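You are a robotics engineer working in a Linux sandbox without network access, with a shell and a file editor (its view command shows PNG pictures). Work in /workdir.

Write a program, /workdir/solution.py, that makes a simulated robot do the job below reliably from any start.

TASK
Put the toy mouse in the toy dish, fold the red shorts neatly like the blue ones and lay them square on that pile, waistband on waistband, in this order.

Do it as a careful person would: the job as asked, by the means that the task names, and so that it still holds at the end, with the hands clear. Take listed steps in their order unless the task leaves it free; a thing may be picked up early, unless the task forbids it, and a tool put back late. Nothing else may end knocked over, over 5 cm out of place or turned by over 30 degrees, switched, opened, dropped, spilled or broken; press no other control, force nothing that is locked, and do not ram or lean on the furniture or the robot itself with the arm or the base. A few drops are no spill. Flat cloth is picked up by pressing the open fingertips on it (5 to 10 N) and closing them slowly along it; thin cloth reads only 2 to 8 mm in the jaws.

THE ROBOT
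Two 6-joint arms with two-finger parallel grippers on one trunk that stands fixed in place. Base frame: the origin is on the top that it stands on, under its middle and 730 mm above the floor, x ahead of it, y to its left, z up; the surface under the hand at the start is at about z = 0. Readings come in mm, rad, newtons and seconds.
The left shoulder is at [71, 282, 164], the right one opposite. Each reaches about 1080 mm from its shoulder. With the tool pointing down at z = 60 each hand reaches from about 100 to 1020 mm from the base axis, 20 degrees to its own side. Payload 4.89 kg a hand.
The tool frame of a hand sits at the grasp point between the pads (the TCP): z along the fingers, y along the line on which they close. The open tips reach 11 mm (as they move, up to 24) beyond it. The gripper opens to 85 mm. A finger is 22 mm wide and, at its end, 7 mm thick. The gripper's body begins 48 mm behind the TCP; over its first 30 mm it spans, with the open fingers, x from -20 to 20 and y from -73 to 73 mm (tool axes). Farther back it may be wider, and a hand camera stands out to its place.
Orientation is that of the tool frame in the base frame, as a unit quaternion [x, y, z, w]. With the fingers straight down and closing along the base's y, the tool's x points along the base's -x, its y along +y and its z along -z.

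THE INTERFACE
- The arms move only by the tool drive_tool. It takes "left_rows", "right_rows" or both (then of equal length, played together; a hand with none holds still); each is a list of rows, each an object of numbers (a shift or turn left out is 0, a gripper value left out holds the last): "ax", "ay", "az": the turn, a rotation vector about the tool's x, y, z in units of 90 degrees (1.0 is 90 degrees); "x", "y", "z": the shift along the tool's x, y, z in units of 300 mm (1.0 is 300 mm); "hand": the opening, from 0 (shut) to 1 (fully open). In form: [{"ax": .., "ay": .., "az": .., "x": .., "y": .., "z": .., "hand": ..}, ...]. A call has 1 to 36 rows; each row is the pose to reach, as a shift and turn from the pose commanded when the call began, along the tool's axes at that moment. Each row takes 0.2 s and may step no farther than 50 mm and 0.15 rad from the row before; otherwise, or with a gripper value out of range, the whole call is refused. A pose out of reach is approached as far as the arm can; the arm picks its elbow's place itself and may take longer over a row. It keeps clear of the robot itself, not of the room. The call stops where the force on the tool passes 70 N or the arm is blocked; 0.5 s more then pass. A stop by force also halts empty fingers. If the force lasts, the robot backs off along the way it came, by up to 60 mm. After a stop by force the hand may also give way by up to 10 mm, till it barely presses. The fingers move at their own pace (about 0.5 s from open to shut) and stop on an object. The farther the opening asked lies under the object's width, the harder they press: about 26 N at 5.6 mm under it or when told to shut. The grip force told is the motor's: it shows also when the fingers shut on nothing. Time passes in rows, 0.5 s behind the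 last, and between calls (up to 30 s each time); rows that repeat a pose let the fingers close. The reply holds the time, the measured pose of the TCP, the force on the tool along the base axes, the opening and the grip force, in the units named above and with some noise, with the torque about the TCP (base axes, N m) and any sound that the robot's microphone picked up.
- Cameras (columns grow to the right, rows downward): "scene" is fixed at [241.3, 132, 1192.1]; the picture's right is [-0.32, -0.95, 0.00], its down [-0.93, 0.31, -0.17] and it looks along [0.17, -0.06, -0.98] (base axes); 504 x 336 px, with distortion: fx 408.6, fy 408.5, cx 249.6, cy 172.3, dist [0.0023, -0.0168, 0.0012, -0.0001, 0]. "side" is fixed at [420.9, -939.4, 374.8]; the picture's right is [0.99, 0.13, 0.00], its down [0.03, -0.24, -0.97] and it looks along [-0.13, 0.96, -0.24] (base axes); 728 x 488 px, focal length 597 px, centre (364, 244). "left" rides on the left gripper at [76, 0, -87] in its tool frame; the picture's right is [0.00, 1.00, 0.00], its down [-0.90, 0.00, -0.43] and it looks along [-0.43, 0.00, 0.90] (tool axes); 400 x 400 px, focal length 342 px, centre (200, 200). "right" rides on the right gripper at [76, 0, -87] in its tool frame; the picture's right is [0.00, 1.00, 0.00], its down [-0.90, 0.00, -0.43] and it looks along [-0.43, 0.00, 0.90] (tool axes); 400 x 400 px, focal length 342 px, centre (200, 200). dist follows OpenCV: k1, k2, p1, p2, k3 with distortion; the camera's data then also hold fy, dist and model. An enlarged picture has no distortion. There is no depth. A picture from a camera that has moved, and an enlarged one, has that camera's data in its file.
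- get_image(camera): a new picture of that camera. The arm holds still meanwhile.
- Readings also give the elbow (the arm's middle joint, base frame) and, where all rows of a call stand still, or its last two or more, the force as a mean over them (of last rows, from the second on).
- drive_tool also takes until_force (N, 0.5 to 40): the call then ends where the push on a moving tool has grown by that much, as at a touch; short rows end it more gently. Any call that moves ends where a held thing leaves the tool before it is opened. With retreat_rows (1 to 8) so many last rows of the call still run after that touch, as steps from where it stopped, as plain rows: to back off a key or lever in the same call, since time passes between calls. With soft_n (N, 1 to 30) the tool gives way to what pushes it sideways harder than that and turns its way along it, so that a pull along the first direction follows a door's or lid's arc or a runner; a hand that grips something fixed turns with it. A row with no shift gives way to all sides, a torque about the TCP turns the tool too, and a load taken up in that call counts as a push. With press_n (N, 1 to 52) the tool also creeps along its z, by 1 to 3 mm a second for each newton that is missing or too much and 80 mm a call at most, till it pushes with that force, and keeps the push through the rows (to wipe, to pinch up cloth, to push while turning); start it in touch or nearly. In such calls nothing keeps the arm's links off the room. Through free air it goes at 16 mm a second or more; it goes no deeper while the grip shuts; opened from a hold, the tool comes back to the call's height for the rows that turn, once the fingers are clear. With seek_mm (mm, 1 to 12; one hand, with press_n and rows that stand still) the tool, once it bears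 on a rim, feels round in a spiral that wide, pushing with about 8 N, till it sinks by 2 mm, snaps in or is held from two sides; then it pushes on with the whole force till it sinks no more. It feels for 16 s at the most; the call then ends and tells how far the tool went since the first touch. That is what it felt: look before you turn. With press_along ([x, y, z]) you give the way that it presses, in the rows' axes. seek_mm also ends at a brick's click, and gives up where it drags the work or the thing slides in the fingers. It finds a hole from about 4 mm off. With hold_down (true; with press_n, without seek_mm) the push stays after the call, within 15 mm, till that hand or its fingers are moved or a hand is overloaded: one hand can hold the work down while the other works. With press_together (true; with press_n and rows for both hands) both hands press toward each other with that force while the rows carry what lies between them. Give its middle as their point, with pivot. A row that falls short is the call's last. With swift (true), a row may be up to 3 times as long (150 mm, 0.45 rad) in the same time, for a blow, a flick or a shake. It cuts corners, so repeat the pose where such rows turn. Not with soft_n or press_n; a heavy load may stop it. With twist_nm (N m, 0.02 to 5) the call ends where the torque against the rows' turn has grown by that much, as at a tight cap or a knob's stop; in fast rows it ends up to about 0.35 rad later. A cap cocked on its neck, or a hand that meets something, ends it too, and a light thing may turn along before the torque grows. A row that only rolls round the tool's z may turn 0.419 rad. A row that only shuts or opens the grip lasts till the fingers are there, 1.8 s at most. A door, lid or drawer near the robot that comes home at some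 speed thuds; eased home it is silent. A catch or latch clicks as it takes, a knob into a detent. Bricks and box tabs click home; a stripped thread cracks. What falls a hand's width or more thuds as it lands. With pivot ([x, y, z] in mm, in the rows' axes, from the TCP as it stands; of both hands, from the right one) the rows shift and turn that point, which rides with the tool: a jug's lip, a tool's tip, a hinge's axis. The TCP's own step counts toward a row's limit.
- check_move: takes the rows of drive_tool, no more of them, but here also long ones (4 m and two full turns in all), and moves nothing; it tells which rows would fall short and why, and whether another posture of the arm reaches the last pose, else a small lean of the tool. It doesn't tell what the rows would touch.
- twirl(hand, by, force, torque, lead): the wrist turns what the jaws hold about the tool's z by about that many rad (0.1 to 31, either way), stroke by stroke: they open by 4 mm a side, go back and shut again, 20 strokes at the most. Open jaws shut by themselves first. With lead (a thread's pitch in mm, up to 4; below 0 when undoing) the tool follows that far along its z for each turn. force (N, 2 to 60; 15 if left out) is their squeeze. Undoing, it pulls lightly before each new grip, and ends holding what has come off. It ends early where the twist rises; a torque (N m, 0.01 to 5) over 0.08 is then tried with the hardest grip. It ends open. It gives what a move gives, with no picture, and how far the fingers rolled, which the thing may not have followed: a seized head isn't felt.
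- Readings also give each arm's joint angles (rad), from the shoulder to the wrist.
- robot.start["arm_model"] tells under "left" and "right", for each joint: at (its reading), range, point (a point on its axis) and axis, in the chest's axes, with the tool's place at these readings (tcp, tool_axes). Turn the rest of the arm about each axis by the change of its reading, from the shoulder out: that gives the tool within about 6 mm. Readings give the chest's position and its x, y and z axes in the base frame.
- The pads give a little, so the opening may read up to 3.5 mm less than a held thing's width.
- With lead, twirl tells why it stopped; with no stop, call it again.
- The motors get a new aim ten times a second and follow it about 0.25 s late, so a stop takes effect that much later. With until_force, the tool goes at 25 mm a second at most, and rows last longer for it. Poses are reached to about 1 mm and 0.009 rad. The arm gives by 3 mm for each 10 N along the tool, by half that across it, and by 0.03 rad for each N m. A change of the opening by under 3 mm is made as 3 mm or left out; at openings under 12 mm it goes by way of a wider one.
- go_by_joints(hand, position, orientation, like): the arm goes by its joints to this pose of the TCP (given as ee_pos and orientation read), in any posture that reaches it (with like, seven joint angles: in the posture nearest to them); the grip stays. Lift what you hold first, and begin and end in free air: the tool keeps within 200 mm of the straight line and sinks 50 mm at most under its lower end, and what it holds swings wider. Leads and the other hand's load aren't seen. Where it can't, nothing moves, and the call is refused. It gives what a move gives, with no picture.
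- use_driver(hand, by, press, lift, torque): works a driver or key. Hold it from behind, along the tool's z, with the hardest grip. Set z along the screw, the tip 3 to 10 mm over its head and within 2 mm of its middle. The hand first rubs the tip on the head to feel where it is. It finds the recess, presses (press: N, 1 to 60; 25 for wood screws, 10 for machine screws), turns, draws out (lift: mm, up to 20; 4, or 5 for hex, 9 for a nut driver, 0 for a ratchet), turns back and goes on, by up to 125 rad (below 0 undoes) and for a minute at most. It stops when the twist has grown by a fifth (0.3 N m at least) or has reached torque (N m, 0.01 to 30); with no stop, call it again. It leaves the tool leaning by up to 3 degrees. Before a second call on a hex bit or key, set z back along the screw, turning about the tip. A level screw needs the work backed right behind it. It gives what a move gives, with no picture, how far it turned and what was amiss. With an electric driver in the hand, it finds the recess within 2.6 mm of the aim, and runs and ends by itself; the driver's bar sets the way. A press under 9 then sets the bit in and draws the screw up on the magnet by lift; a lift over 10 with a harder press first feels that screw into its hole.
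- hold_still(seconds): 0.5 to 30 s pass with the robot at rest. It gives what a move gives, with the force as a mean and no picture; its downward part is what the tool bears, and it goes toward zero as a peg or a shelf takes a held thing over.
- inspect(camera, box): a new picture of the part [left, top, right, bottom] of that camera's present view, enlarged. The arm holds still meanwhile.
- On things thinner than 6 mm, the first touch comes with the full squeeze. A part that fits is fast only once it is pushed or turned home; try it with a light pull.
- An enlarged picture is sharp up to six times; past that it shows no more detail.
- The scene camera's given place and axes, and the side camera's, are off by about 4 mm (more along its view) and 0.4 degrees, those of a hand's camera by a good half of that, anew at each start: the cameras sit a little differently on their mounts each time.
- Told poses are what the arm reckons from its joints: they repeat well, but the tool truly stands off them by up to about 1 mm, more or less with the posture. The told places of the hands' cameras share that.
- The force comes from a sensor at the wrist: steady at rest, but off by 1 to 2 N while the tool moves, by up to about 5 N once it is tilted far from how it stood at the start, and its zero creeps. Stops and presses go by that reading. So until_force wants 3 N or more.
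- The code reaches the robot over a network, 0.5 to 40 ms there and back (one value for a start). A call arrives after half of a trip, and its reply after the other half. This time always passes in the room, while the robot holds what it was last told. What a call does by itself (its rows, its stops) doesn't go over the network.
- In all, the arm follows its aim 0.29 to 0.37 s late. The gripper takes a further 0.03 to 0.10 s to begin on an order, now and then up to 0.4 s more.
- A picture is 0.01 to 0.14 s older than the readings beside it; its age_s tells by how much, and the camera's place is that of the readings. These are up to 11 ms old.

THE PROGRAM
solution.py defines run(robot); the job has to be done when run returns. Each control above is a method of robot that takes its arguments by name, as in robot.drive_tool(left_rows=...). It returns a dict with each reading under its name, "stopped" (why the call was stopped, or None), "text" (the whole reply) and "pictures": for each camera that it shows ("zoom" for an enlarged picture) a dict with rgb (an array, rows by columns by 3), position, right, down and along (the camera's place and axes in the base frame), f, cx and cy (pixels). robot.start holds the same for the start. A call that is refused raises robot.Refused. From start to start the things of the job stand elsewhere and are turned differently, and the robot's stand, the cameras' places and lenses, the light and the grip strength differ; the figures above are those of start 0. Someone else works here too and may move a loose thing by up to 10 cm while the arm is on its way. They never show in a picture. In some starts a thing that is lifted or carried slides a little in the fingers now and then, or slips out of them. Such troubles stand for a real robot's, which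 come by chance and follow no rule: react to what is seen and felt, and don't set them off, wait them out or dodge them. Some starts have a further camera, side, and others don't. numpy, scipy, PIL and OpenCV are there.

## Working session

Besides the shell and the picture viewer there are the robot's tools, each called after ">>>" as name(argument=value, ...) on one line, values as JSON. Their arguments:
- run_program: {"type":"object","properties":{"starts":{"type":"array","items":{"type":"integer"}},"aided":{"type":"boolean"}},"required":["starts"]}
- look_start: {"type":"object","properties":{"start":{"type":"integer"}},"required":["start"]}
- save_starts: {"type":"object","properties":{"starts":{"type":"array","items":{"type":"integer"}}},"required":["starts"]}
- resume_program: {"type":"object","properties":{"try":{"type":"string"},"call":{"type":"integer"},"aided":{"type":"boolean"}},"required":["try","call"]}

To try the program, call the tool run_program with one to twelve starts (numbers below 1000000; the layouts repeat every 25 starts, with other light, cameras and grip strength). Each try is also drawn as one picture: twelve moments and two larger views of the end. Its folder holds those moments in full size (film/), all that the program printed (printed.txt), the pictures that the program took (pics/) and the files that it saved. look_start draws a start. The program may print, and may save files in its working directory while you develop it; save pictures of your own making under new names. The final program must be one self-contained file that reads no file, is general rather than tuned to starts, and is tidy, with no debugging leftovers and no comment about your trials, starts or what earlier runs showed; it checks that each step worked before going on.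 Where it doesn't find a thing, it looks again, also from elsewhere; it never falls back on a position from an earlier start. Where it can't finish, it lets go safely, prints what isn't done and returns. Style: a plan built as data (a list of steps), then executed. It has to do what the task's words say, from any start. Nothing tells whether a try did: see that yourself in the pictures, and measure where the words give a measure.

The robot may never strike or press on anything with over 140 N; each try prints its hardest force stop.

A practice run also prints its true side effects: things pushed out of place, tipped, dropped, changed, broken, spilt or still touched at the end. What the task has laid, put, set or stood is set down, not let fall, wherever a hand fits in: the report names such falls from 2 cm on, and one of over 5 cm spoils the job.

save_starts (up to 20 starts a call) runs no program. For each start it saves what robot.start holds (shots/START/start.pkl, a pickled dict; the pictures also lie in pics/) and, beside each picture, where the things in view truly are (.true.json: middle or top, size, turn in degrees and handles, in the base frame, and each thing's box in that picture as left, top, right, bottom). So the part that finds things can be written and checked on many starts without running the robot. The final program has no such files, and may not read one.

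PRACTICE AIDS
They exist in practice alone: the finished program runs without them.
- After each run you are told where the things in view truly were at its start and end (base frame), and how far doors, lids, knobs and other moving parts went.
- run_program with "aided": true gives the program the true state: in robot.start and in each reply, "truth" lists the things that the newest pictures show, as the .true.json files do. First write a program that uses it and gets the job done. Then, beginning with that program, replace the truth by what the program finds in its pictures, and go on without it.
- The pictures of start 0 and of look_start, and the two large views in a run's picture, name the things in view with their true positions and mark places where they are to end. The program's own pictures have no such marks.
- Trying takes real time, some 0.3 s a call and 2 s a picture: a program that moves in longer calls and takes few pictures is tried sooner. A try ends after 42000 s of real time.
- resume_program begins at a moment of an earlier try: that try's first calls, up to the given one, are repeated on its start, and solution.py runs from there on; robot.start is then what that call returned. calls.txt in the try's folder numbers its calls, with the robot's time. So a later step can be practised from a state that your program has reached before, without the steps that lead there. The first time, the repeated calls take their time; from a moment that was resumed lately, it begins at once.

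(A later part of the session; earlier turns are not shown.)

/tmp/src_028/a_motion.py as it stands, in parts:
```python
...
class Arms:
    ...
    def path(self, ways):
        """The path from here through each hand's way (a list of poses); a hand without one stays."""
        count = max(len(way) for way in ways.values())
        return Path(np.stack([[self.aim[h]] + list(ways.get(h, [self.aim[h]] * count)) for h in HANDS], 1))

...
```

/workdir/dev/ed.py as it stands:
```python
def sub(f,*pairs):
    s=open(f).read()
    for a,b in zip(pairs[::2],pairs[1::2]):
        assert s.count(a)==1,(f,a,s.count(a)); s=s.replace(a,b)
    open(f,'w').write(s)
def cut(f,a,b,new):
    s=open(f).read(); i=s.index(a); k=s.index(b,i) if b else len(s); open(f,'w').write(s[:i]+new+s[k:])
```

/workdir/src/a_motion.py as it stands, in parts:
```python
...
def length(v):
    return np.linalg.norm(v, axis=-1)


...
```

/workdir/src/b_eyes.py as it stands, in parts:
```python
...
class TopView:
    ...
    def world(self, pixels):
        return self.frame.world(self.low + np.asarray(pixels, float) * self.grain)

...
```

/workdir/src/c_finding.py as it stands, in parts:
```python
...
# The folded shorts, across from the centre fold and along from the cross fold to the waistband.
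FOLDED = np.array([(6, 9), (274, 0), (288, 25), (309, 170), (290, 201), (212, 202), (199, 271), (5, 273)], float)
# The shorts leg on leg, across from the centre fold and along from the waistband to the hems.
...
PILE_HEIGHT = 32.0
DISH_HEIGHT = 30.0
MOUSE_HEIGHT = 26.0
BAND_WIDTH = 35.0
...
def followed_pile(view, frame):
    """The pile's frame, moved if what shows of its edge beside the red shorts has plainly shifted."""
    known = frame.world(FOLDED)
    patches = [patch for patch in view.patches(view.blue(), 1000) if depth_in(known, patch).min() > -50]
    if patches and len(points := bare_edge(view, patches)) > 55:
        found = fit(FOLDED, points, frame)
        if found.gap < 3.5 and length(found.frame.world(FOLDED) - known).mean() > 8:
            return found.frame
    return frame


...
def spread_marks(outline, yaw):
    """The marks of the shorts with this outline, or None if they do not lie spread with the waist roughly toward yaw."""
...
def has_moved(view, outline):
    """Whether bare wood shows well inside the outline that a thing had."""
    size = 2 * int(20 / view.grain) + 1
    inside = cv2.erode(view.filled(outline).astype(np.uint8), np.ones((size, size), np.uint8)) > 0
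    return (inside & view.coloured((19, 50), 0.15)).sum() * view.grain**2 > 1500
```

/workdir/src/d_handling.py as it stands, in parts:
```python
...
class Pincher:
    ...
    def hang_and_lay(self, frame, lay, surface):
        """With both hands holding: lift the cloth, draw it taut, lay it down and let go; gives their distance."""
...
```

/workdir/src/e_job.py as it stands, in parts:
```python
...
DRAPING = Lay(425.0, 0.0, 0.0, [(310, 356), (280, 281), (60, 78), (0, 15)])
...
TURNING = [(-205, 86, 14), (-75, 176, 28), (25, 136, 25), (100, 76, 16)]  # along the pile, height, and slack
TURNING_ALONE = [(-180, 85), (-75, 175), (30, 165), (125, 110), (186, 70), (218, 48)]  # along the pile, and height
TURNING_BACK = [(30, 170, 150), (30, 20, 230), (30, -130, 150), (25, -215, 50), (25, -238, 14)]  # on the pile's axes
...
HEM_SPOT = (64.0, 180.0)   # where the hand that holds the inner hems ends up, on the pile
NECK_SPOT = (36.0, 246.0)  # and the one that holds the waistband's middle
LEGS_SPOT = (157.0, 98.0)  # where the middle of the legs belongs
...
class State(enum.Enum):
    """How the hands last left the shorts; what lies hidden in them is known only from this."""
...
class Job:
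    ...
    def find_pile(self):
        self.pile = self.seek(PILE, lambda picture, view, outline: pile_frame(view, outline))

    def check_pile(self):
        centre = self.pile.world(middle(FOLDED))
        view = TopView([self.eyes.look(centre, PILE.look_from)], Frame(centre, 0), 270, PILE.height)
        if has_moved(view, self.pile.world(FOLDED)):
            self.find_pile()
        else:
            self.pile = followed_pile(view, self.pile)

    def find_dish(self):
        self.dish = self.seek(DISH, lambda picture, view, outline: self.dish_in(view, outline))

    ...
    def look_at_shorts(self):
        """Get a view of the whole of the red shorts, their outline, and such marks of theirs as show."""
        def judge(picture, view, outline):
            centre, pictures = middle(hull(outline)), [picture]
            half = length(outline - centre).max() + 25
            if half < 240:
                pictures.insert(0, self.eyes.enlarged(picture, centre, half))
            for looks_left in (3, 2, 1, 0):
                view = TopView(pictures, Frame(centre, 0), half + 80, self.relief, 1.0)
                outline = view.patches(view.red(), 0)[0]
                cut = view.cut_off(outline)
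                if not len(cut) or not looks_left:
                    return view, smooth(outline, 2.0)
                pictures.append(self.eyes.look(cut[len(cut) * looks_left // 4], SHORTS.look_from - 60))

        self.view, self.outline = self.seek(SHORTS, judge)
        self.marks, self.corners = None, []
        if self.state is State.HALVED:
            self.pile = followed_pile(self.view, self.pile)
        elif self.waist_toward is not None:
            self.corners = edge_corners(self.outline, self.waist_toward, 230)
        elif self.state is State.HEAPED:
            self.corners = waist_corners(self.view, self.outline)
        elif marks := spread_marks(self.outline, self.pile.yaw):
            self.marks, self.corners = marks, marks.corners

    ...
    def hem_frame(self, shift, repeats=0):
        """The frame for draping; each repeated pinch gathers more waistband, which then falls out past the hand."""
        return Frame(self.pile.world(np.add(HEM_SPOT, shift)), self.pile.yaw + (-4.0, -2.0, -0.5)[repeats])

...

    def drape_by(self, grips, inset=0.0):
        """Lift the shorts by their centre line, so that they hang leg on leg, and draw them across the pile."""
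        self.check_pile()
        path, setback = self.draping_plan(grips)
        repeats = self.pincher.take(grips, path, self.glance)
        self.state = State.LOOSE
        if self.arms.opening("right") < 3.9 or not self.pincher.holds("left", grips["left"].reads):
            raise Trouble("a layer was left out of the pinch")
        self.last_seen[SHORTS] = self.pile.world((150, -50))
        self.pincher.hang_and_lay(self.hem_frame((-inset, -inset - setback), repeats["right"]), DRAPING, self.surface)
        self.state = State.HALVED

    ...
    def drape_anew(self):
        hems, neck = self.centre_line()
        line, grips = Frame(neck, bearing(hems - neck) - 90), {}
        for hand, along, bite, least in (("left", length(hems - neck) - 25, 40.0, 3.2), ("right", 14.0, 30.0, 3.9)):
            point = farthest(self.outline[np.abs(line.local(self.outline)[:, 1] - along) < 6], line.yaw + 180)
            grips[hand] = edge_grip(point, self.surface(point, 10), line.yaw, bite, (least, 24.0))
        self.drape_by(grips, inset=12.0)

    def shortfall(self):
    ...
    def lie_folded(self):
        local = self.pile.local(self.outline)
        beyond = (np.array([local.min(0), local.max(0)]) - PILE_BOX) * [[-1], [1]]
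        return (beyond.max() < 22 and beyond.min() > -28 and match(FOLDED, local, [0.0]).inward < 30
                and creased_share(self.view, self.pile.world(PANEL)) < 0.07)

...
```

```bash
cd /workdir && python3 - <<'E'
import sys; sys.path.insert(0,'dev')
from ed import *
sub('src/c_finding.py','[(6, 9), (274, 0), (288, 25), (309, 170), (290, 201), (212, 202), (199, 271), (5, 273)]',
 '[(6, 6), (274, -3), (288, 22), (309, 167), (290, 198), (212, 199), (199, 268), (5, 270)]',
 'DISH_HEIGHT = 30.0\n','',
 '''    """The pile's frame, moved if what shows of its edge beside the red shorts has plainly shifted."""''',
 '''    """The pile's frame, slid onto what shows of its edge beside the red shorts."""''',
 'if found.gap < 3.5 and length(found.frame.world(FOLDED) - known).mean() > 8:','if found.gap < 3.5:')
sub('src/e_job.py','''        if has_moved(view, self.pile.world(FOLDED)):
            self.find_pile()
        else:
            self.pile = followed_pile(view, self.pile)
''','''        self.pile = followed_pile(view, self.pile)
        if has_moved(view, self.pile.world(FOLDED)):
            self.find_pile()
''','''        if self.state is State.HALVED:
            self.pile = followed_pile(self.view, self.pile)
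        elif self.waist_toward is not None:''','''        if self.waist_toward is not None:''',
'''        elif marks := spread_marks(self.outline, self.pile.yaw):''','''        elif self.state is not State.HALVED and (marks := spread_marks(self.outline, self.pile.yaw)):''',
'''        self.drape_by(grips, inset=12.0)
''','''        self.drape_by(grips, inset=(12.0, 8.0))
        self.check_pile()
''','def drape_by(self, grips, inset=0.0):','def drape_by(self, grips, inset=(0.0, 0.0)):',
'''        self.pincher.hang_and_lay(self.hem_frame((-inset, -inset - setback), repeats["right"]), DRAPING, self.surface)
''','''        frame = self.hem_frame(-np.add(inset, (0, setback)), repeats["right"])
        self.pincher.hang_and_lay(frame, DRAPING, self.surface)
''','NECK_SPOT = (36.0, 246.0)','NECK_SPOT = (36.0, 248.0)','(186, 70), (218, 48)]','(180, 70), (210, 48)]',
'beyond.max() < 22 and beyond.min() > -28','beyond.max() < 20 and beyond.min() > -25')
E
python3 dev/lint.py | grep -v __init__
```

```text
1780 lines; >120: 55 >130: 4
244 122 return Path(np.stack([[here[hand]] + list(ways.get(hand, [he
314 131 passed = np.stack([np.broadcast_to(rows.get(hand, self.aim[h
367 122 """Take the hands to their goals through free air: together 
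370 126 routes = [[goals], apart, apart[::-1], [rests[0], goals], [r
374 125 paths.append(path_from(here, {hand: self.sweep(hand, here[ha
379 125 return self.follow(np.concatenate([paths[0].poses] + [path.p
442 124 rgb = np.where(picture["rgb"] < 250, rgb, np.maximum(rgb, WO
514 126 hue, self.saturation, self.value = cv2.split(cv2.cvtColor(cv
537 125 return self.seen & (self.hue > hues[0]) & (self.hue < hues[1
573 128 unseen = cv2.dilate(np.pad(~self.seen, 1, constant_values=Tr
588 130 SPREAD = np.array([(15, -186), (15, 186), (-115, 236), (-251
641 123 """How a pattern lies best on an outline: its frame, their m
711 126 wood = cv2.morphologyEx(wood.astype(np.uint8), cv2.MORPH_OPE
722 122 """How plainly the waistband's seam shows beside a corner: a
730 123 uneven = np.abs(rows[:, :k - 5] - np.median(rows[:, :k - 5])
743 121 """Up to two waist corners that face each other: right angle
763 128 """The ends of the outline's edge toward yaw as waist corner
788 121 """The marks of the shorts with this outline, or None if the
839 124 return Grip(point + heading(inward) * (bite - 14) / 2, heigh
849 123 """The best path down to the grips (keys 0 and 1), up (key 2
855 121 keys[hand] = np.array([raised(down, 110), down, raised(down,
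920 121 self.arms.follow(path.poses[:path.marks[1] + 1], {hand: grip
931 123 return touching(posed[hand], opening) - touching(posed[hand]
944 128 arms.play({hand: [raised(arms.aim[hand] + drifted(hand, shut
967 127 arms.move({"left": [loosened(arms.aim["left"] + by * apart)]
1047 126 detour = np.clip(length((goal - centre)[:2]) - 400, 0, 300) 
1051 132 ways[hand].insert(0, pose(at[:2] + side * span * heading(bea
1131 125 """The table with the wood that the view shows; its colour i
1175 122 self.table = hull(np.vstack([self.table, heap, table_points(
1236 127 for seen in (picture, self.eyes.look(spot + 150 * unit(pictu
1243 127 self.perch = np.clip(dot(second - first, first_slope - secon
1247 127 """The hand, and its poses at the mouse and in the goal's fr
1251 126 for flip, pitch, slant, turn in itertools.product((0, 180), 
1279 136 room = [depth_in(self.table, spots)] + [-depth_in(taken, spo
1386 127 + 5 * overlap(np.vstack([self.dish, self.clutter]), 35) + 2 
1389 124 for hand, spots in (("left", necks + axes.world((-430, 0))),
1405 124 """Grips, path and place for laying the shorts out such that
1419 126 """Take the shorts up with both hands, let them hang and lay
1443 123 inner = cv2.erode(np.uint8(self.view.filled(self.outline)), 
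1468 123 [pose(spot + along * corner.edge + away * corner.inward, z, 
1471 127 """Lay the shorts out by the top layer at two far points: th
1479 122 pairs.append((penalty, [self.top_grip(spot, yaw, opening=TOP
1526 130 "right": self.top_grip(neck - 12 * up, bearing(up) + 90, ope
1555 121 self.drape_by(self.centre_grips(frame.world((hems[:, 0].max(
1579 121 """The way from the legs to their place in the pile's axes, 
1594 121 self.draw(grip, [pose((0.8, 0.2) @ ends, PILE_HEIGHT + 25, g
1610 121 for hand, side, level, bite, reads in (("left", 1, 20.0, 30.
1611 121 point = farthest(self.outline[np.abs(band.local(self.outline
1621 121 holding[hand][3] + side * np.interp(w, (-250, 100), (0, 140)
1626 128 return {"left": [pose(self.pile.world(np.add(NECK_SPOT, (0, 
1627 121 "right": [pose(here["right"][:2] - 60 * self.pile.axes[1], h
1654 121 grip = edge_grip(point, self.surface(point, 10), band.yaw + 
1669 133 arms.move({hand: [raised(arms.aim[hand], max(down[2] + 62 - 
1747 124 return next((remedy for remedy in task.remedies if tried.cou
1751 122 """Take the step that the table calls for until the task is 
```

```bash
cd /workdir && cat dev/full.sh && python3 dev/lint.py | tail -70 && wc -l src/*
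```

```text
#!/bin/bash
cat /workdir/src/[a-y]_*.py /workdir/dev/xl3.py /workdir/dev/xl2.py /workdir/dev/xl4.py > /workdir/solution.py
[ -n "$1" ] && cat - >> /workdir/solution.py
mkdir -p /tmp/smoke; cd /tmp/smoke; python3 -c "
import sys,runpy;sys.path.insert(0,'/workdir/dev')
from fake import Fake
runpy.run_path('/workdir/solution.py')['run'](Fake(4))" 2>&1 | tail -5 | cut -c1-300
python3 -m pyflakes /workdir/solution.py 2>/dev/null | grep -i undefined
date
unused __init__ 65
unused __init__ 197
unused __init__ 254
unused __init__ 428
unused __init__ 500
unused __init__ 871
unused __init__ 1110
1780 lines; >120: 55 >130: 4
244 122 return Path(np.stack([[here[hand]] + list(ways.get(hand, [he
314 131 passed = np.stack([np.broadcast_to(rows.get(hand, self.aim[h
367 122 """Take the hands to their goals through free air: together 
370 126 routes = [[goals], apart, apart[::-1], [rests[0], goals], [r
374 125 paths.append(path_from(here, {hand: self.sweep(hand, here[ha
379 125 return self.follow(np.concatenate([paths[0].poses] + [path.p
442 124 rgb = np.where(picture["rgb"] < 250, rgb, np.maximum(rgb, WO
514 126 hue, self.saturation, self.value = cv2.split(cv2.cvtColor(cv
537 125 return self.seen & (self.hue > hues[0]) & (self.hue < hues[1
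573 128 unseen = cv2.dilate(np.pad(~self.seen, 1, constant_values=Tr
588 130 SPREAD = np.array([(15, -186), (15, 186), (-115, 236), (-251
641 123 """How a pattern lies best on an outline: its frame, their m
711 126 wood = cv2.morphologyEx(wood.astype(np.uint8), cv2.MORPH_OPE
722 122 """How plainly the waistband's seam shows beside a corner: a
730 123 uneven = np.abs(rows[:, :k - 5] - np.median(rows[:, :k - 5])
743 121 """Up to two waist corners that face each other: right angle
763 128 """The ends of the outline's edge toward yaw as waist corner
788 121 """The marks of the shorts with this outline, or None if the
839 124 return Grip(point + heading(inward) * (bite - 14) / 2, heigh
849 123 """The best path down to the grips (keys 0 and 1), up (key 2
855 121 keys[hand] = np.array([raised(down, 110), down, raised(down,
920 121 self.arms.follow(path.poses[:path.marks[1] + 1], {hand: grip
931 123 return touching(posed[hand], opening) - touching(posed[hand]
944 128 arms.play({hand: [raised(arms.aim[hand] + drifted(hand, shut
967 127 arms.move({"left": [loosened(arms.aim["left"] + by * apart)]
1047 126 detour = np.clip(length((goal - centre)[:2]) - 400, 0, 300) 
1051 132 ways[hand].insert(0, pose(at[:2] + side * span * heading(bea
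1131 125 """The table with the wood that the view shows; its colour i
1175 122 self.table = hull(np.vstack([self.table, heap, table_points(
1236 127 for seen in (picture, self.eyes.look(spot + 150 * unit(pictu
1243 127 self.perch = np.clip(dot(second - first, first_slope - secon
1247 127 """The hand, and its poses at the mouse and in the goal's fr
1251 126 for flip, pitch, slant, turn in itertools.product((0, 180), 
1279 136 room = [depth_in(self.table, spots)] + [-depth_in(taken, spo
1386 127 + 5 * overlap(np.vstack([self.dish, self.clutter]), 35) + 2 
1389 124 for hand, spots in (("left", necks + axes.world((-430, 0))),
1405 124 """Grips, path and place for laying the shorts out such that
1419 126 """Take the shorts up with both hands, let them hang and lay
1443 123 inner = cv2.erode(np.uint8(self.view.filled(self.outline)), 
1468 123 [pose(spot + along * corner.edge + away * corner.inward, z, 
1471 127 """Lay the shorts out by the top layer at two far points: th
1479 122 pairs.append((penalty, [self.top_grip(spot, yaw, opening=TOP
1526 130 "right": self.top_grip(neck - 12 * up, bearing(up) + 90, ope
1555 121 self.drape_by(self.centre_grips(frame.world((hems[:, 0].max(
1579 121 """The way from the legs to their place in the pile's axes, 
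1594 121 self.draw(grip, [pose((0.8, 0.2) @ ends, PILE_HEIGHT + 25, g
1610 121 for hand, side, level, bite, reads in (("left", 1, 20.0, 30.
1611 121 point = farthest(self.outline[np.abs(band.local(self.outline
1621 121 holding[hand][3] + side * np.interp(w, (-250, 100), (0, 140)
1626 128 return {"left": [pose(self.pile.world(np.add(NECK_SPOT, (0, 
1627 121 "right": [pose(here["right"][:2] - 60 * self.pile.axes[1], h
1654 121 grip = edge_grip(point, self.surface(point, 10), band.yaw + 
1669 133 arms.move({hand: [raised(arms.aim[hand], max(down[2] + 62 - 
1747 124 return next((remedy for remedy in task.remedies if tried.cou
1751 122 """Take the step that the table calls for until the task is 
  386 src/a_motion.py
  191 src/b_eyes.py
  237 src/c_finding.py
  244 src/d_handling.py
  721 src/e_job.py
 1779 total
```

```bash
cd /workdir && cat src/a_motion.py src/b_eyes.py
```

```text
"""Put the toy mouse in its dish, then fold the red shorts onto the pile of blue ones.

The shorts are spread by their waistband, lifted by their centre line so that they hang leg on
leg, drawn across the pile until the legs lie on it, and the waist is then turned over onto them.
"""
import contextlib
import enum
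import itertools
from typing import Callable, NamedTuple

import cv2
import numpy as np
from scipy.ndimage import gaussian_filter1d, minimum_filter1d
from scipy.optimize import minimize
from scipy.spatial import cKDTree
from scipy.spatial.transform import Rotation


class Trouble(Exception):
    """A step did not work out."""


# ---------------------------------------------------------------------------- geometry
# A hand's pose is [x, y, z, yaw, lean_x, lean_y] in mm and degrees: the place of the shut
# fingertips, the line on which the fingers close, and how they lean out of the vertical.

HANDS = ("left", "right")
OTHER = {"left": "right", "right": "left"}
BASE = {"left": np.array([60.0, 420.0]), "right": np.array([60.0, -420.0])}
UP = np.array([0.0, 0.0, 1.0])
TIP = 24.0      # the shut fingertips beyond the tool's point
FREE = np.nan   # a lean that is left to the planner


def heading(degrees):
    a = np.radians(degrees)
    return np.stack([np.cos(a), np.sin(a)], -1)


def bearing(v):
    v = np.asarray(v, float)
    return np.degrees(np.arctan2(v[..., 1], v[..., 0]))


def wrap(degrees):
    return (degrees + 180.0) % 360.0 - 180.0


def length(v):
    return np.linalg.norm(v, axis=-1)


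def unit(v):
    v = np.asarray(v, float)
    return v / np.maximum(length(v), 1e-9)[..., None]


def dot(a, b):
    return (a * b).sum(-1)


class Frame:
    """Flat axes on the table: 'across' points along yaw, 'along' a quarter turn to its left."""

    def __init__(self, origin, yaw):
        self.origin, self.yaw = np.array(origin, float), float(yaw)
        self.axes = heading(np.array([yaw, yaw + 90.0]))

    def world(self, points):
        return self.origin + np.asarray(points, float) @ self.axes

    def local(self, points):
        return (np.asarray(points, float) - self.origin) @ self.axes.T


def pose(xy, z, yaw, lean=(FREE, FREE)):
    return np.array([xy[0], xy[1], z, yaw, lean[0], lean[1]], float)


def raised(p, by):
    return p + np.array([0, 0, by, 0, 0, 0.0])


def loosened(p):
    return pose(p, p[2], p[3])


def tool_axes(poses):
    """Rotation matrices of an array of poses."""
    poses = np.atleast_2d(poses)
    c, s = heading(poses[:, 3]).T
    o = np.zeros(len(poses))
    upright = np.stack([np.stack([-s, c, o], 1), np.stack([c, s, o], 1), np.stack([o, o, o - 1], 1)], 2)
    lean = np.radians(np.stack([poses[:, 5], -poses[:, 4], o], 1))
    return Rotation.from_rotvec(lean).as_matrix() @ upright


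def pose_of(tcp, axes):
    lean = unit(axes[:2, 2]) * np.degrees(np.arccos(np.clip(-axes[2, 2], -1, 1)))
    upright = Rotation.from_rotvec(np.radians([-lean[1], lean[0], 0.0]))
    tip = tcp + TIP * axes[:, 2]
    return pose(tip, tip[2], bearing(upright.apply(axes[:, 1])), lean)


def tip_shortfall(opening):
    """How far the open fingertips stand back from the shut ones."""
    return np.interp(opening, [0, 20, 40, 60, 75, 85], [0, 0.4, 2, 5.3, 9.3, 13])


# ---------------------------------------------------------------------------- reach and clearance

LINK_RADII = np.array([62, 60, 50, 58, 42, 42, 42, 42, 40, 12, 18, 18], float)
LINK_ROOM = np.array([46, 46, 66, 66, 66, 48, 44, 44, 38, 38, 38, 38], float)  # wished from the other arm
CAMERA_POST = np.array([[[[0.0, 0.0, 0.0], [0.0, 0.0, 1100.0]]]])
MAX_MISS = 14.0   # mm by which a wished clearance may be missed
MAX_ROLL = 166.0  # range of the last joint
FULL_REACH = 1030.0  # from an arm's base, with the hand leaning out


def posture(hand, poses):
    """The arm's links as segments, its stretch, the wrist's distance from the base, and the last joint."""
    poses = np.atleast_2d(poses)
    axes = tool_axes(poses)
    x, y, z = axes[:, :, 0], axes[:, :, 1], axes[:, :, 2]
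    tcp = poses[:, :3] - TIP * z
    side = 1.0 if hand == "left" else -1.0
    foot = np.broadcast_to(np.r_[BASE[hand], 0.0], tcp.shape)
    shoulder = foot + 164 * UP
    wrist3 = tcp - 242 * z
    radius = length((wrist3 - foot)[:, :2])
    swing = bearing(wrist3 - foot) + side * np.degrees(np.arcsin(134 / np.maximum(radius, 140)))
    ahead = np.c_[heading(swing), np.zeros(len(tcp))]
    inward = side * np.cross(ahead, UP)
    last_link = side * unit(np.cross(inward, z))
    wrist2 = wrist3 - 100 * last_link
    wrist1 = wrist2 - 127 * inward
    out, high = dot(wrist1 - shoulder, ahead), (wrist1 - shoulder)[:, 2]
    stretch = np.hypot(out, high)
    span = np.clip(stretch, 60, 816)
    pitch = np.arctan2(out, high) - np.arccos((425**2 + span**2 - 392**2) / (850 * span))
    elbow = shoulder + 425 * (np.sin(pitch)[:, None] * ahead + np.cos(pitch)[:, None] * UP)
    links = [(foot, shoulder + 20 * UP), (shoulder, shoulder + 150 * inward),
             (shoulder + 138 * inward, elbow + 138 * inward), (elbow + 150 * inward, elbow - 5 * inward),
             (elbow + 7 * inward, wrist1), (wrist1 - 15 * inward, wrist2), (wrist2 - 15 * last_link, wrist3),
             (wrist3 - 15 * z, wrist3 + 120 * z), (wrist3 + 120 * z, tcp - 60 * z), (tcp - 60 * z, tcp + 15 * z),
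             (tcp - 87 * z, tcp - 87 * z + 76 * x), (tcp - 50 * z - 55 * y, tcp - 50 * z + 55 * y)]
    roll = np.degrees(np.arctan2(dot(y, last_link), -dot(x, last_link)))
    return np.moveaxis(np.array(links), 2, 0), stretch, radius, roll


def segment_gaps(first, second):
    """Distances between all pairs out of two sets of segments, for each sample."""
    a, u = first[:, :, None, 0], (first[:, :, 1] - first[:, :, 0])[:, :, None]
    c, v = second[:, None, :, 0], (second[:, :, 1] - second[:, :, 0])[:, None]
    w = a - c
    uu, uv, vv, uw, vw = dot(u, u), dot(u, v), dot(v, v), dot(u, w), dot(v, w)
    s = np.clip((uv * vw - vv * uw) / (uu * vv - uv * uv + 1e-6), 0, 1)
    t = np.clip((uv * s + vw) / vv, 0, 1)
    s = np.clip((uv * t - uw) / uu, 0, 1)
    return length(w + s[..., None] * u - t[..., None] * v)


def misses(poses):
    """By how many mm each wish for reach and clearance is missed; poses is (samples, hand, 6)."""
    missed, arms = [], []
    for i, hand in enumerate(HANDS):
        links, stretch, radius, _ = posture(hand, poses[:, i])
        own = segment_gaps(links[:, 5:], links[:, :3]) - LINK_RADII[5:, None] - LINK_RADII[:3]
        post = segment_gaps(links[:, 2:], CAMERA_POST)[:, :, 0] - LINK_RADII[2:]
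        lowest = (links[..., 2].min(2) - LINK_RADII)[:, [5, 7, 8, 10, 11]].min(1)
        missed += [stretch - 795, 215 - radius, 50 - own.min((1, 2)), 50 - post.min(1),
                   np.minimum(poses[:, i, 2], 70) + 10 - lowest, 4 * (length(poses[:, i, 4:]) - 65)]
        arms.append(links)
    between = segment_gaps(*arms) - LINK_RADII[:, None] - LINK_RADII
    short = np.maximum(LINK_ROOM[:, None], LINK_ROOM) - between
    missed += [short[:, :5].max((1, 2)), short[:, 5:, :5].max((1, 2)), short[:, 5:, 5:].max((1, 2))]
    return np.maximum(np.stack(missed, 1), 0)


def subdivide(keys, shift, turn):
    """Key poses (keys, hand, 6) with poses put between them, and where the keys went."""
    change = np.nan_to_num(np.diff(keys, axis=0))
    need = np.maximum(length(change[..., :3]) / shift, length(change[..., 3:]) / turn).max(1)
    marks = np.r_[0, np.cumsum(np.maximum(np.ceil(need - 1e-6), 1))].astype(int)
    parts = [np.linspace(a, b, n, endpoint=False) for a, b, n in zip(keys, keys[1:], np.diff(marks))]
    dense = np.concatenate(parts + [keys[-1:]])
    dense[marks] = keys
    return dense, marks


class Path:
    """Key poses of both hands, with the free leans made as small and smooth as reach and clearance allow.

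    slants maps the (key, hand) of each pinch to the lean wanted there along the line on which the fingers close.
    Underway, the first poses are the present ones, and only what gets worse than in them counts as missed."""

    def __init__(self, keys, slants=None, underway=False):
        poses, self.marks = subdivide(np.array(keys, float), 80.0, 30.0)
        count = len(poses)
        free = np.isnan(poses[:, :, 4:])
        for i, k in itertools.product((0, 1), (4, 5)):
            known = np.flatnonzero(~free[:, i, k - 4])
            poses[:, i, k] = np.interp(np.arange(count), known, poses[known, i, k]) if len(known) else 0.0
        outward = poses[:, :, :2] - [BASE[hand] for hand in HANDS]  # near its base, a hand begins by leaning toward it
        excess = dot(poses[:, :, 4:], unit(outward)) - (length(outward) - 230) / 4.5
        poses[:, :, 4:] -= free * np.maximum(excess, 0)[..., None] * unit(outward)
        closing, slant = np.zeros((count, 2, 2)), np.zeros((count, 2))
        for (key, hand), value in (slants or {}).items():
            at = self.marks[key], HANDS.index(hand)
            closing[at], slant[at] = heading(poses[at][3]), value
        upright = 0.02 + 0.6 * length(closing)[..., None]
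        nudges = np.zeros((5, 1, 2, 6))
        for j in range(4):
            nudges[j + 1, 0, j // 2, 4 + j % 2] = 0.2

        def cost(values):
            lean = poses[:, :, 4:]
            lean[free] = values
            missed = (misses((poses + nudges).reshape(-1, 2, 6)) ** 2).sum(1).reshape(5, count)
            change, askew = np.diff(lean, axis=0), dot(lean, closing) - slant
            slope = ((missed[1:] - missed[0]) / 0.2).T.reshape(count, 2, 2)
            slope += 2 * upright * lean + 8 * askew[..., None] * closing
            slope[1:] += 0.5 * change
            slope[:-1] -= 0.5 * change
            total = missed[0].sum() + (upright * lean**2).sum() + 0.25 * (change**2).sum() + 4 * (askew**2).sum()
            return total, slope[free]

        values = poses[:, :, 4:][free]
        if len(values):
            values = minimize(cost, values, jac=True, method="L-BFGS-B", options={"maxfun": 70, "ftol": 1e-3}).x
        self.cost = cost(values)[0]
        self.poses, self.keys = poses, poses[self.marks]
        missed = misses(poses)
        self.miss = np.where(missed > missed[0] + 6, missed, 0).max() if underway else missed.max()
        for i, hand in enumerate(HANDS):
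            roll = np.unwrap(posture(hand, poses[:, i])[3], period=360)
            self.miss = max(self.miss, 3 * (np.abs(roll).max() - MAX_ROLL))
        self.cost += 10 * self.miss**2


def path_from(here, ways):
    """The path from the hands' poses through each one's way (a list of poses); a hand without one stays."""
    count = max(len(way) for way in ways.values())
    return Path(np.stack([[here[hand]] + list(ways.get(hand, [here[hand]] * count)) for hand in HANDS], 1), underway=True)


# ---------------------------------------------------------------------------- the arms

class Arms:
    """Drives the hands through poses and keeps the latest readings."""

    TRAVEL_HEIGHT = 190.0

    def __init__(self, robot):
        self.robot = robot
        self.readings = dict(robot.start)
        self.aim = {hand: self.measured(hand) for hand in HANDS}
        self.trail = []  # the poses that the hands went through since the last grip

    def note(self, reply):
        self.readings.update(reply)
        return reply

    def begin_trail(self):
        self.trail = [np.array([self.aim[hand] for hand in HANDS])]

    def measured(self, hand):
        axes = Rotation.from_quat(self.readings[hand + "_orientation"]).as_matrix()
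        return pose_of(np.array(self.readings[hand + "_ee_pos"], float), axes)

    def force(self, hand):
        return np.array(self.readings[hand + "_ft_force"], float)

    def opening(self, hand):
        return self.readings[hand + "_opening"]

    def squeezes(self, hand):
        return self.readings[hand + "_grasp_force"] > 6

    def astray(self, hand):
        now, aim = self.measured(hand), self.aim[hand]
        return length(now[:3] - aim[:3]) > 16 or np.abs(tool_axes(now) - tool_axes(aim)).max() > 0.12

    def nearest(self, poses):
        """Which of the poses (samples, hand, 6) the hands are nearest to."""
        return np.argmin(length(poses[..., :3] - [self.measured(hand)[:3] for hand in HANDS]).sum(1))

    def resync(self, hand):
        now = self.measured(hand)
        now[3] = self.aim[hand][3] + wrap(now[3] - self.aim[hand][3])
        self.aim[hand] = now

    def play(self, rows, openings=None, **options):
        """Run through rows of poses (hand: poses), with openings (hand: mm, one or one a row)."""
        count = len(next(iter(rows.values())))
        feeling = "press_n" in options or "until_force" in options
        for first in range(0, count, 36):
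            call = {}
            for hand, poses in rows.items():
                part = np.asarray(poses)[first:first + 36]
                axes = tool_axes(self.aim[hand])[0]
                turned = axes.T @ tool_axes(part)
                shifts = (part[:, :3] - self.aim[hand][:3]) @ axes + TIP * (UP - turned[:, :, 2])
                turns = Rotation.from_matrix(turned).as_rotvec()
                call[hand + "_rows"] = [dict(zip(("x", "y", "z", "ax", "ay", "az"), map(float, values)))
                                        for values in np.c_[shifts / 300, turns / (np.pi / 2)]]
                if hand in (openings or {}):
                    for row, width in zip(call[hand + "_rows"], np.broadcast_to(openings[hand], count)[first:]):
                        row["hand"] = float(np.clip(width / 85, 0, 1))
            try:
                reply = self.note(self.robot.drive_tool(**call, **options))
            except self.robot.Refused as refusal:
                raise Trouble("a move was refused (%s)" % refusal) from refusal
            passed = np.stack([np.broadcast_to(rows.get(hand, self.aim[hand]), (count, 6)) for hand in HANDS], 1)[first:first + 36]
            self.aim = dict(zip(HANDS, passed[-1].copy()))
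            self.trail += list(passed[:self.nearest(passed) + 1])
            short = reply["stopped"] or any(self.astray(hand) for hand in rows)
            if feeling or short:
                for hand in rows:
                    self.resync(hand)
            if short and not feeling:
                raise Trouble("a move ended short (%s)" % (reply["stopped"] or "out of reach"))
            if reply["stopped"]:
                break
        return reply

    def follow(self, poses, openings=None, step=42.0, **options):
        """Run through poses (samples, hand, 6), the first being the present one, at so many mm a row."""
        poses = np.array(poses)
        poses[0] = [self.aim[hand] for hand in HANDS]
        swift = step > 45
        dense = subdivide(poses, step, 18.0 if swift else 7.0)[0][1:]
        rows = {hand: dense[:, i] for i, hand in enumerate(HANDS)
                if np.abs(dense[:, i] - self.aim[hand]).max() > 0.01 or hand in (openings or {})}
        if swift:
            options["swift"] = True
        return self.play(rows, openings, **options) if rows else None

    def clear_path(self, ways):
        path = path_from(self.aim, ways)
        if path.miss > MAX_MISS:
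            raise Trouble("no clear way for the arms")
        return path

    def move(self, ways, openings=None, step=42.0, **options):
        return self.follow(self.clear_path(ways).poses, openings, step, **options)

    def grip(self, openings):
        return self.play({hand: [self.aim[hand]] for hand in openings}, openings)

    def sweep(self, hand, here, goal, bend):
        """A way to the goal that goes up, round the arm's base and down, and keeps the last joint in range."""
        goal = np.array(goal)
        ends = np.array([here[:2], goal[:2]]) - BASE[hand]
        swing = wrap(np.diff(bearing(ends))[0])
        turn = swing + posture(hand, here)[3][0] - posture(hand, np.nan_to_num(goal))[3][0]
        goal[3] = here[3] + turn + wrap(goal[3] - here[3] - turn)
        heights = np.maximum([here[2], goal[2]], self.TRAVEL_HEIGHT)
        way = []
        for s in np.linspace(0, 1, 7):
            radius = np.interp(s, [0, 1], length(ends)) + bend * np.sin(np.pi * s)
            way.append(pose(BASE[hand] + radius * heading(bearing(ends[0]) + s * swing),
                            np.interp(s, [0, 1], heights), here[3] + s * (goal[3] - here[3])))
        return [raised(here, min(40.0, heights[0] - here[2]))] + way + [goal]

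    def travel(self, goals, openings=None, step=85.0, bends=(0.0, -120.0, 120.0)):
        """Take the hands to their goals through free air: together if they can, else in turn or by way of their rests."""
        apart = [{hand: goals[hand]} for hand in goals]
        rests = [{hand: self.rest(hand)} for hand in HANDS]
        routes = [[goals], apart, apart[::-1], [rests[0], goals], [rests[1], goals], rests + apart, rests[::-1] + apart[::-1]]
        for route, bend in itertools.product(routes, bends):
            here, paths = dict(self.aim), []
            for leg in route:
                paths.append(path_from(here, {hand: self.sweep(hand, here[hand], goal, bend) for hand, goal in leg.items()}))
                here = dict(zip(HANDS, paths[-1].keys[-1]))
                if paths[-1].miss > MAX_MISS:
                    break
            else:
                return self.follow(np.concatenate([paths[0].poses] + [path.poses[1:] for path in paths[1:]]), openings, step)
        raise Trouble("no clear way for the arms")

    @staticmethod
    def rest(hand):
        """A pose out to the hand's own side, clear of the work."""
        side = 1.0 if hand == "left" else -1.0
        return pose(BASE[hand] + 430 * heading(side * 30.0), 360.0, 90 + side * 45.0, (0.0, 0.0))


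# ---------------------------------------------------------------------------- looking

CAMERA_AT = np.array([76.0, 0.0, -87.0])  # a hand's camera in its tool frame
CAMERA_AXES = np.array([[0.0, 1.0, 0.0], [-0.903, 0.0, -0.43], [-0.43, 0.0, 0.903]])  # right, down, along
WOOD = np.array([1.28, 1.0, 0.67])  # the table's red, green and blue, in parts of its green
FOREGROUND = np.array([250.0, 50.0])  # just ahead of the robot, on the table that it stands on


def project(picture, points):
    """Pixel positions of points in a picture, and their depths."""
    d = np.asarray(points, float) - picture["position"]
    depth = np.maximum(d @ np.asarray(picture["along"]), 1.0)
    x, y = d @ np.asarray(picture["right"]) / depth, d @ np.asarray(picture["down"]) / depth
    if picture.get("dist") is not None:
        k1, k2, p1, p2, k3 = picture["dist"]
        r = np.minimum(x * x + y * y, 1.5)
        bulge = 1 + k1 * r + k2 * r**2 + k3 * r**3
        x, y = x * bulge + 2 * p1 * x * y + p2 * (r + 2 * x * x), y * bulge + p1 * (r + 2 * y * y) + 2 * p2 * x * y
    fy = picture.get("fy") or picture["f"]
    return np.stack([picture["cx"] + picture["f"] * x, picture["cy"] + fy * y], -1) - 0.5, depth


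def viewpoints(hand, target, height):
    """Poses from which the hand's camera looks at the target, and how far each is from straight above it."""
    outward = unit(target - BASE[hand])
    poses, offsets = [], []
    for shift, drop, turn in itertools.product((0, -90, 90, -180, -300, -420), (0, 70), range(0, 360, 20)):
        eye = np.r_[target + shift * outward, height - drop]
        along = unit(np.r_[target, 0.0] - eye)
        right = unit(np.cross(np.r_[heading(turn), 0.0], along))
        axes = np.stack([right, np.cross(along, right), along], 1) @ CAMERA_AXES
        poses.append(pose_of(eye - axes @ CAMERA_AT, axes))
        offsets.append(abs(shift) + drop)
    return np.array(poses), np.array(offsets)


class Eyes:
    """Takes pictures, frees them of their colour cast and marks in each what the arms hide."""

    def __init__(self, arms):
        self.arms = arms
        self.gains = {}

    def balance(self):
        """Find each camera's colour cast from how the table's wood looks in it."""
        for camera in HANDS + ("scene",):
            if camera == "scene":
                self.arms.travel({hand: Arms.rest(hand) for hand in HANDS})
            picture = self.picture(camera) if camera == "scene" else self.look(FOREGROUND, 520.0, (camera,))
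            self.gains[camera] = WOOD / TopView([picture], Frame(FOREGROUND, 0), 230, 0.0, 5.0).commonest_tint()

    def developed(self, picture, camera):
        rgb = picture["rgb"] * self.gains.get(camera, 1.0)
        rgb = np.where(picture["rgb"] < 250, rgb, np.maximum(rgb, WOOD * rgb[..., 1:2]))  # overexposed: at least as on wood
        return dict(picture, rgb=np.uint8(np.minimum(rgb, 255)), camera=camera, hidden=self.hidden(picture, camera))

    def picture(self, camera):
        return self.developed(self.arms.note(self.arms.robot.get_image(camera=camera))["pictures"][camera], camera)

    def enlarged(self, picture, target, half):
        """A sharper picture of the table round the target, from where the given one was just taken."""
        corners = [(*(target + half * np.array(d)), 0.0) for d in ((1, 0), (0, 1), (-1, 0), (0, -1))]
        pixels = project(picture, corners)[0]
        centre, size = pixels.mean(0), length(pixels - pixels.mean(0)).max()
        box = np.clip([centre - size, centre + size], 0, picture["hidden"].shape[::-1]).astype(int).ravel().tolist()
        reply = self.arms.note(self.arms.robot.inspect(camera=picture["camera"], box=box))
        return self.developed(reply["pictures"]["zoom"], picture["camera"])

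    def hidden(self, picture, camera):
        mask = np.zeros(picture["rgb"].shape[:2], np.uint8)
        for hand in HANDS:
            now = self.arms.measured(hand)
            parts = list(zip(posture(hand, now)[0][0], LINK_RADII + 8))
            if hand == camera:
                _, y, z = tool_axes(now)[0].T
                gap = self.arms.opening(hand) / 2
                parts = parts[:5] + [(now[:3] + np.array([s * (gap + 6) * y - 14 * z, s * (gap + 12) * y - 64 * z]), 16)
                                     for s in (-1, 1)]
            for (a, b), radius in parts:
                pixels, depths = project(picture, np.linspace(a, b, int(length(b - a) / radius * 3) + 2))
                for (u, v), depth in zip(pixels, depths):
                    if depth > 40 and max(abs(u), abs(v)) < 5000:
                        cv2.circle(mask, (int(u), int(v)), int(picture["f"] * radius / depth), 1, -1)
        return mask

    def look(self, target, height, hands=HANDS, opening=85.0):
        """A picture of the target from above, by whichever hand gets the better view; the other one rests."""
        arms, choices = self.arms, []
        for hand in hands:
            poses, offsets = viewpoints(hand, np.asarray(target, float), height)
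            both = np.stack([poses if h == hand else np.tile(arms.rest(h), (len(poses), 1)) for h in HANDS], 1)
            roll = posture(hand, poses)[3]
            cost = (offsets + 0.25 * np.abs(roll - posture(hand, arms.aim[hand])[3])
                    + 0.1 * length(poses[:, :3] - arms.aim[hand][:3])
                    + 50 * misses(both).max(1) + 50 * np.maximum(np.abs(roll) - 150, 0))
            choices += [(cost[k], hand, poses[k]) for k in np.argsort(cost)[:3]]
        for _, hand, goal in sorted(choices, key=lambda choice: choice[0]):
            try:
                arms.travel({hand: goal, OTHER[hand]: arms.rest(OTHER[hand])}, {hand: opening})
            except Trouble:
                continue
            arms.grip({hand: opening})
            return self.picture(hand)
        raise Trouble("no view of the table at %s" % np.round(target))


class TopView:
    """Pictures laid flat on the table, in the axes of a frame: columns go across, rows along.

    Later pictures fill in what earlier ones do not show; height is a number or a function of the place."""

    def __init__(self, pictures, frame, half, height, grain=1.5):
        self.frame, self.grain = frame, grain
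        ticks = np.arange(-half, half, grain)
        self.low = ticks[0]
        self.ground = frame.world(np.stack(np.meshgrid(ticks, ticks), -1))
        shape = self.ground.shape[:2]
        points = np.dstack([self.ground, height(self.ground) if callable(height) else np.full(shape, height)])
        self.rgb, self.seen = np.zeros(shape + (3,), np.float32), np.zeros(shape, bool)
        for picture in pictures:
            pixels = project(picture, points)[0].astype(np.float32)
            shown = cv2.remap(1 - picture["hidden"], pixels, None, cv2.INTER_NEAREST) > 0
            colours = cv2.remap(picture["rgb"], pixels, None, cv2.INTER_LINEAR, borderMode=cv2.BORDER_REPLICATE)
            self.rgb[~self.seen] = colours[~self.seen] / 255
            self.seen |= shown
        hue, self.saturation, self.value = cv2.split(cv2.cvtColor(cv2.GaussianBlur(self.rgb, (0, 0), 0.7), cv2.COLOR_RGB2HSV))
        self.hue = (hue + 45) % 360 - 45

    def world(self, pixels):
        return self.frame.world(self.low + np.asarray(pixels, float) * self.grain)

    def pixels(self, points):
        return (self.frame.local(points) - self.low) / self.grain

    def filled(self, polygon):
        mask = np.zeros(self.seen.shape, np.uint8)
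        return cv2.fillPoly(mask, [np.round(self.pixels(polygon) * 8).astype(np.int32)], 1, shift=3) > 0

    def commonest_tint(self):
        """The colour of most that is seen, in parts of its green."""
        colours = self.rgb[self.seen & (self.rgb.max(-1) < 0.98) & (self.rgb.min(-1) > 0.05)]
        tints = np.log(colours / colours[:, 1:2])
        tint = np.median(tints, 0)
        for _ in range(3):
            tint = np.median(tints[np.argsort(length(tints - tint))[:len(tints) // 2]], 0)
        return np.exp(tint)

    def coloured(self, hues, saturation):
        return self.seen & (self.hue > hues[0]) & (self.hue < hues[1]) & (self.saturation > saturation) & (self.value > 0.06)

    def red(self):
        return self.coloured((-22, 15), 0.27)

    def blue(self):
        return self.coloured((165, 234), 0.1)

    def purple(self):
        return self.coloured((238, 305), 0.2)

    def foreign(self):
        """What is neither wood, glare, the shorts nor the dish."""
        return self.seen & (self.value < 0.85) & ~self.coloured((-22, 70), 0.12)

    def warmth(self):
        """How far blue falls short of green: more on the wood than on the floor."""
        _, green, blue = cv2.split(cv2.GaussianBlur(self.rgb, (0, 0), 1.0))
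        return (green - blue) / (green + 0.02)

    def yellow(self):
        red, green, blue = cv2.split(np.log(cv2.GaussianBlur(self.rgb, (0, 0), 0.8) + 0.02))
        yellowness, wood = 2 * green - red - blue, self.coloured((20, 40), 0.35)
        return self.coloured((32, 70), 0.25) & (yellowness > 0.2 + (np.median(yellowness[wood]) if wood.any() else 0.1))

    def patches(self, mask, least, bridge=3.0):
        """The outlines (world points) of the mask's patches of at least so many mm2, the largest first."""
        size = 2 * int(bridge / self.grain / 2) + 1
        mask = cv2.morphologyEx(mask.astype(np.uint8), cv2.MORPH_CLOSE, np.ones((size, size), np.uint8))
        mask = cv2.morphologyEx(mask, cv2.MORPH_OPEN, np.ones((2, 2), np.uint8), anchor=(0, 0))
        contours = cv2.findContours(mask, cv2.RETR_EXTERNAL, cv2.CHAIN_APPROX_NONE)[0]
        contours = sorted(contours, key=cv2.contourArea, reverse=True)
        return [self.world(c[::-1, 0]) for c in contours if cv2.contourArea(c) * self.grain**2 >= least]

    def cut_off(self, outline):
        """The points at which the outline only ends because nothing more is seen."""
        unseen = cv2.dilate(np.pad(~self.seen, 1, constant_values=True).astype(np.uint8), np.ones((7, 7), np.uint8))[1:-1, 1:-1]
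        return outline[self.sample(unseen, outline[None])[0] > 0]

    def sample(self, layer, points):
        return cv2.remap(layer, self.pixels(points).astype(np.float32), None, cv2.INTER_LINEAR)
```

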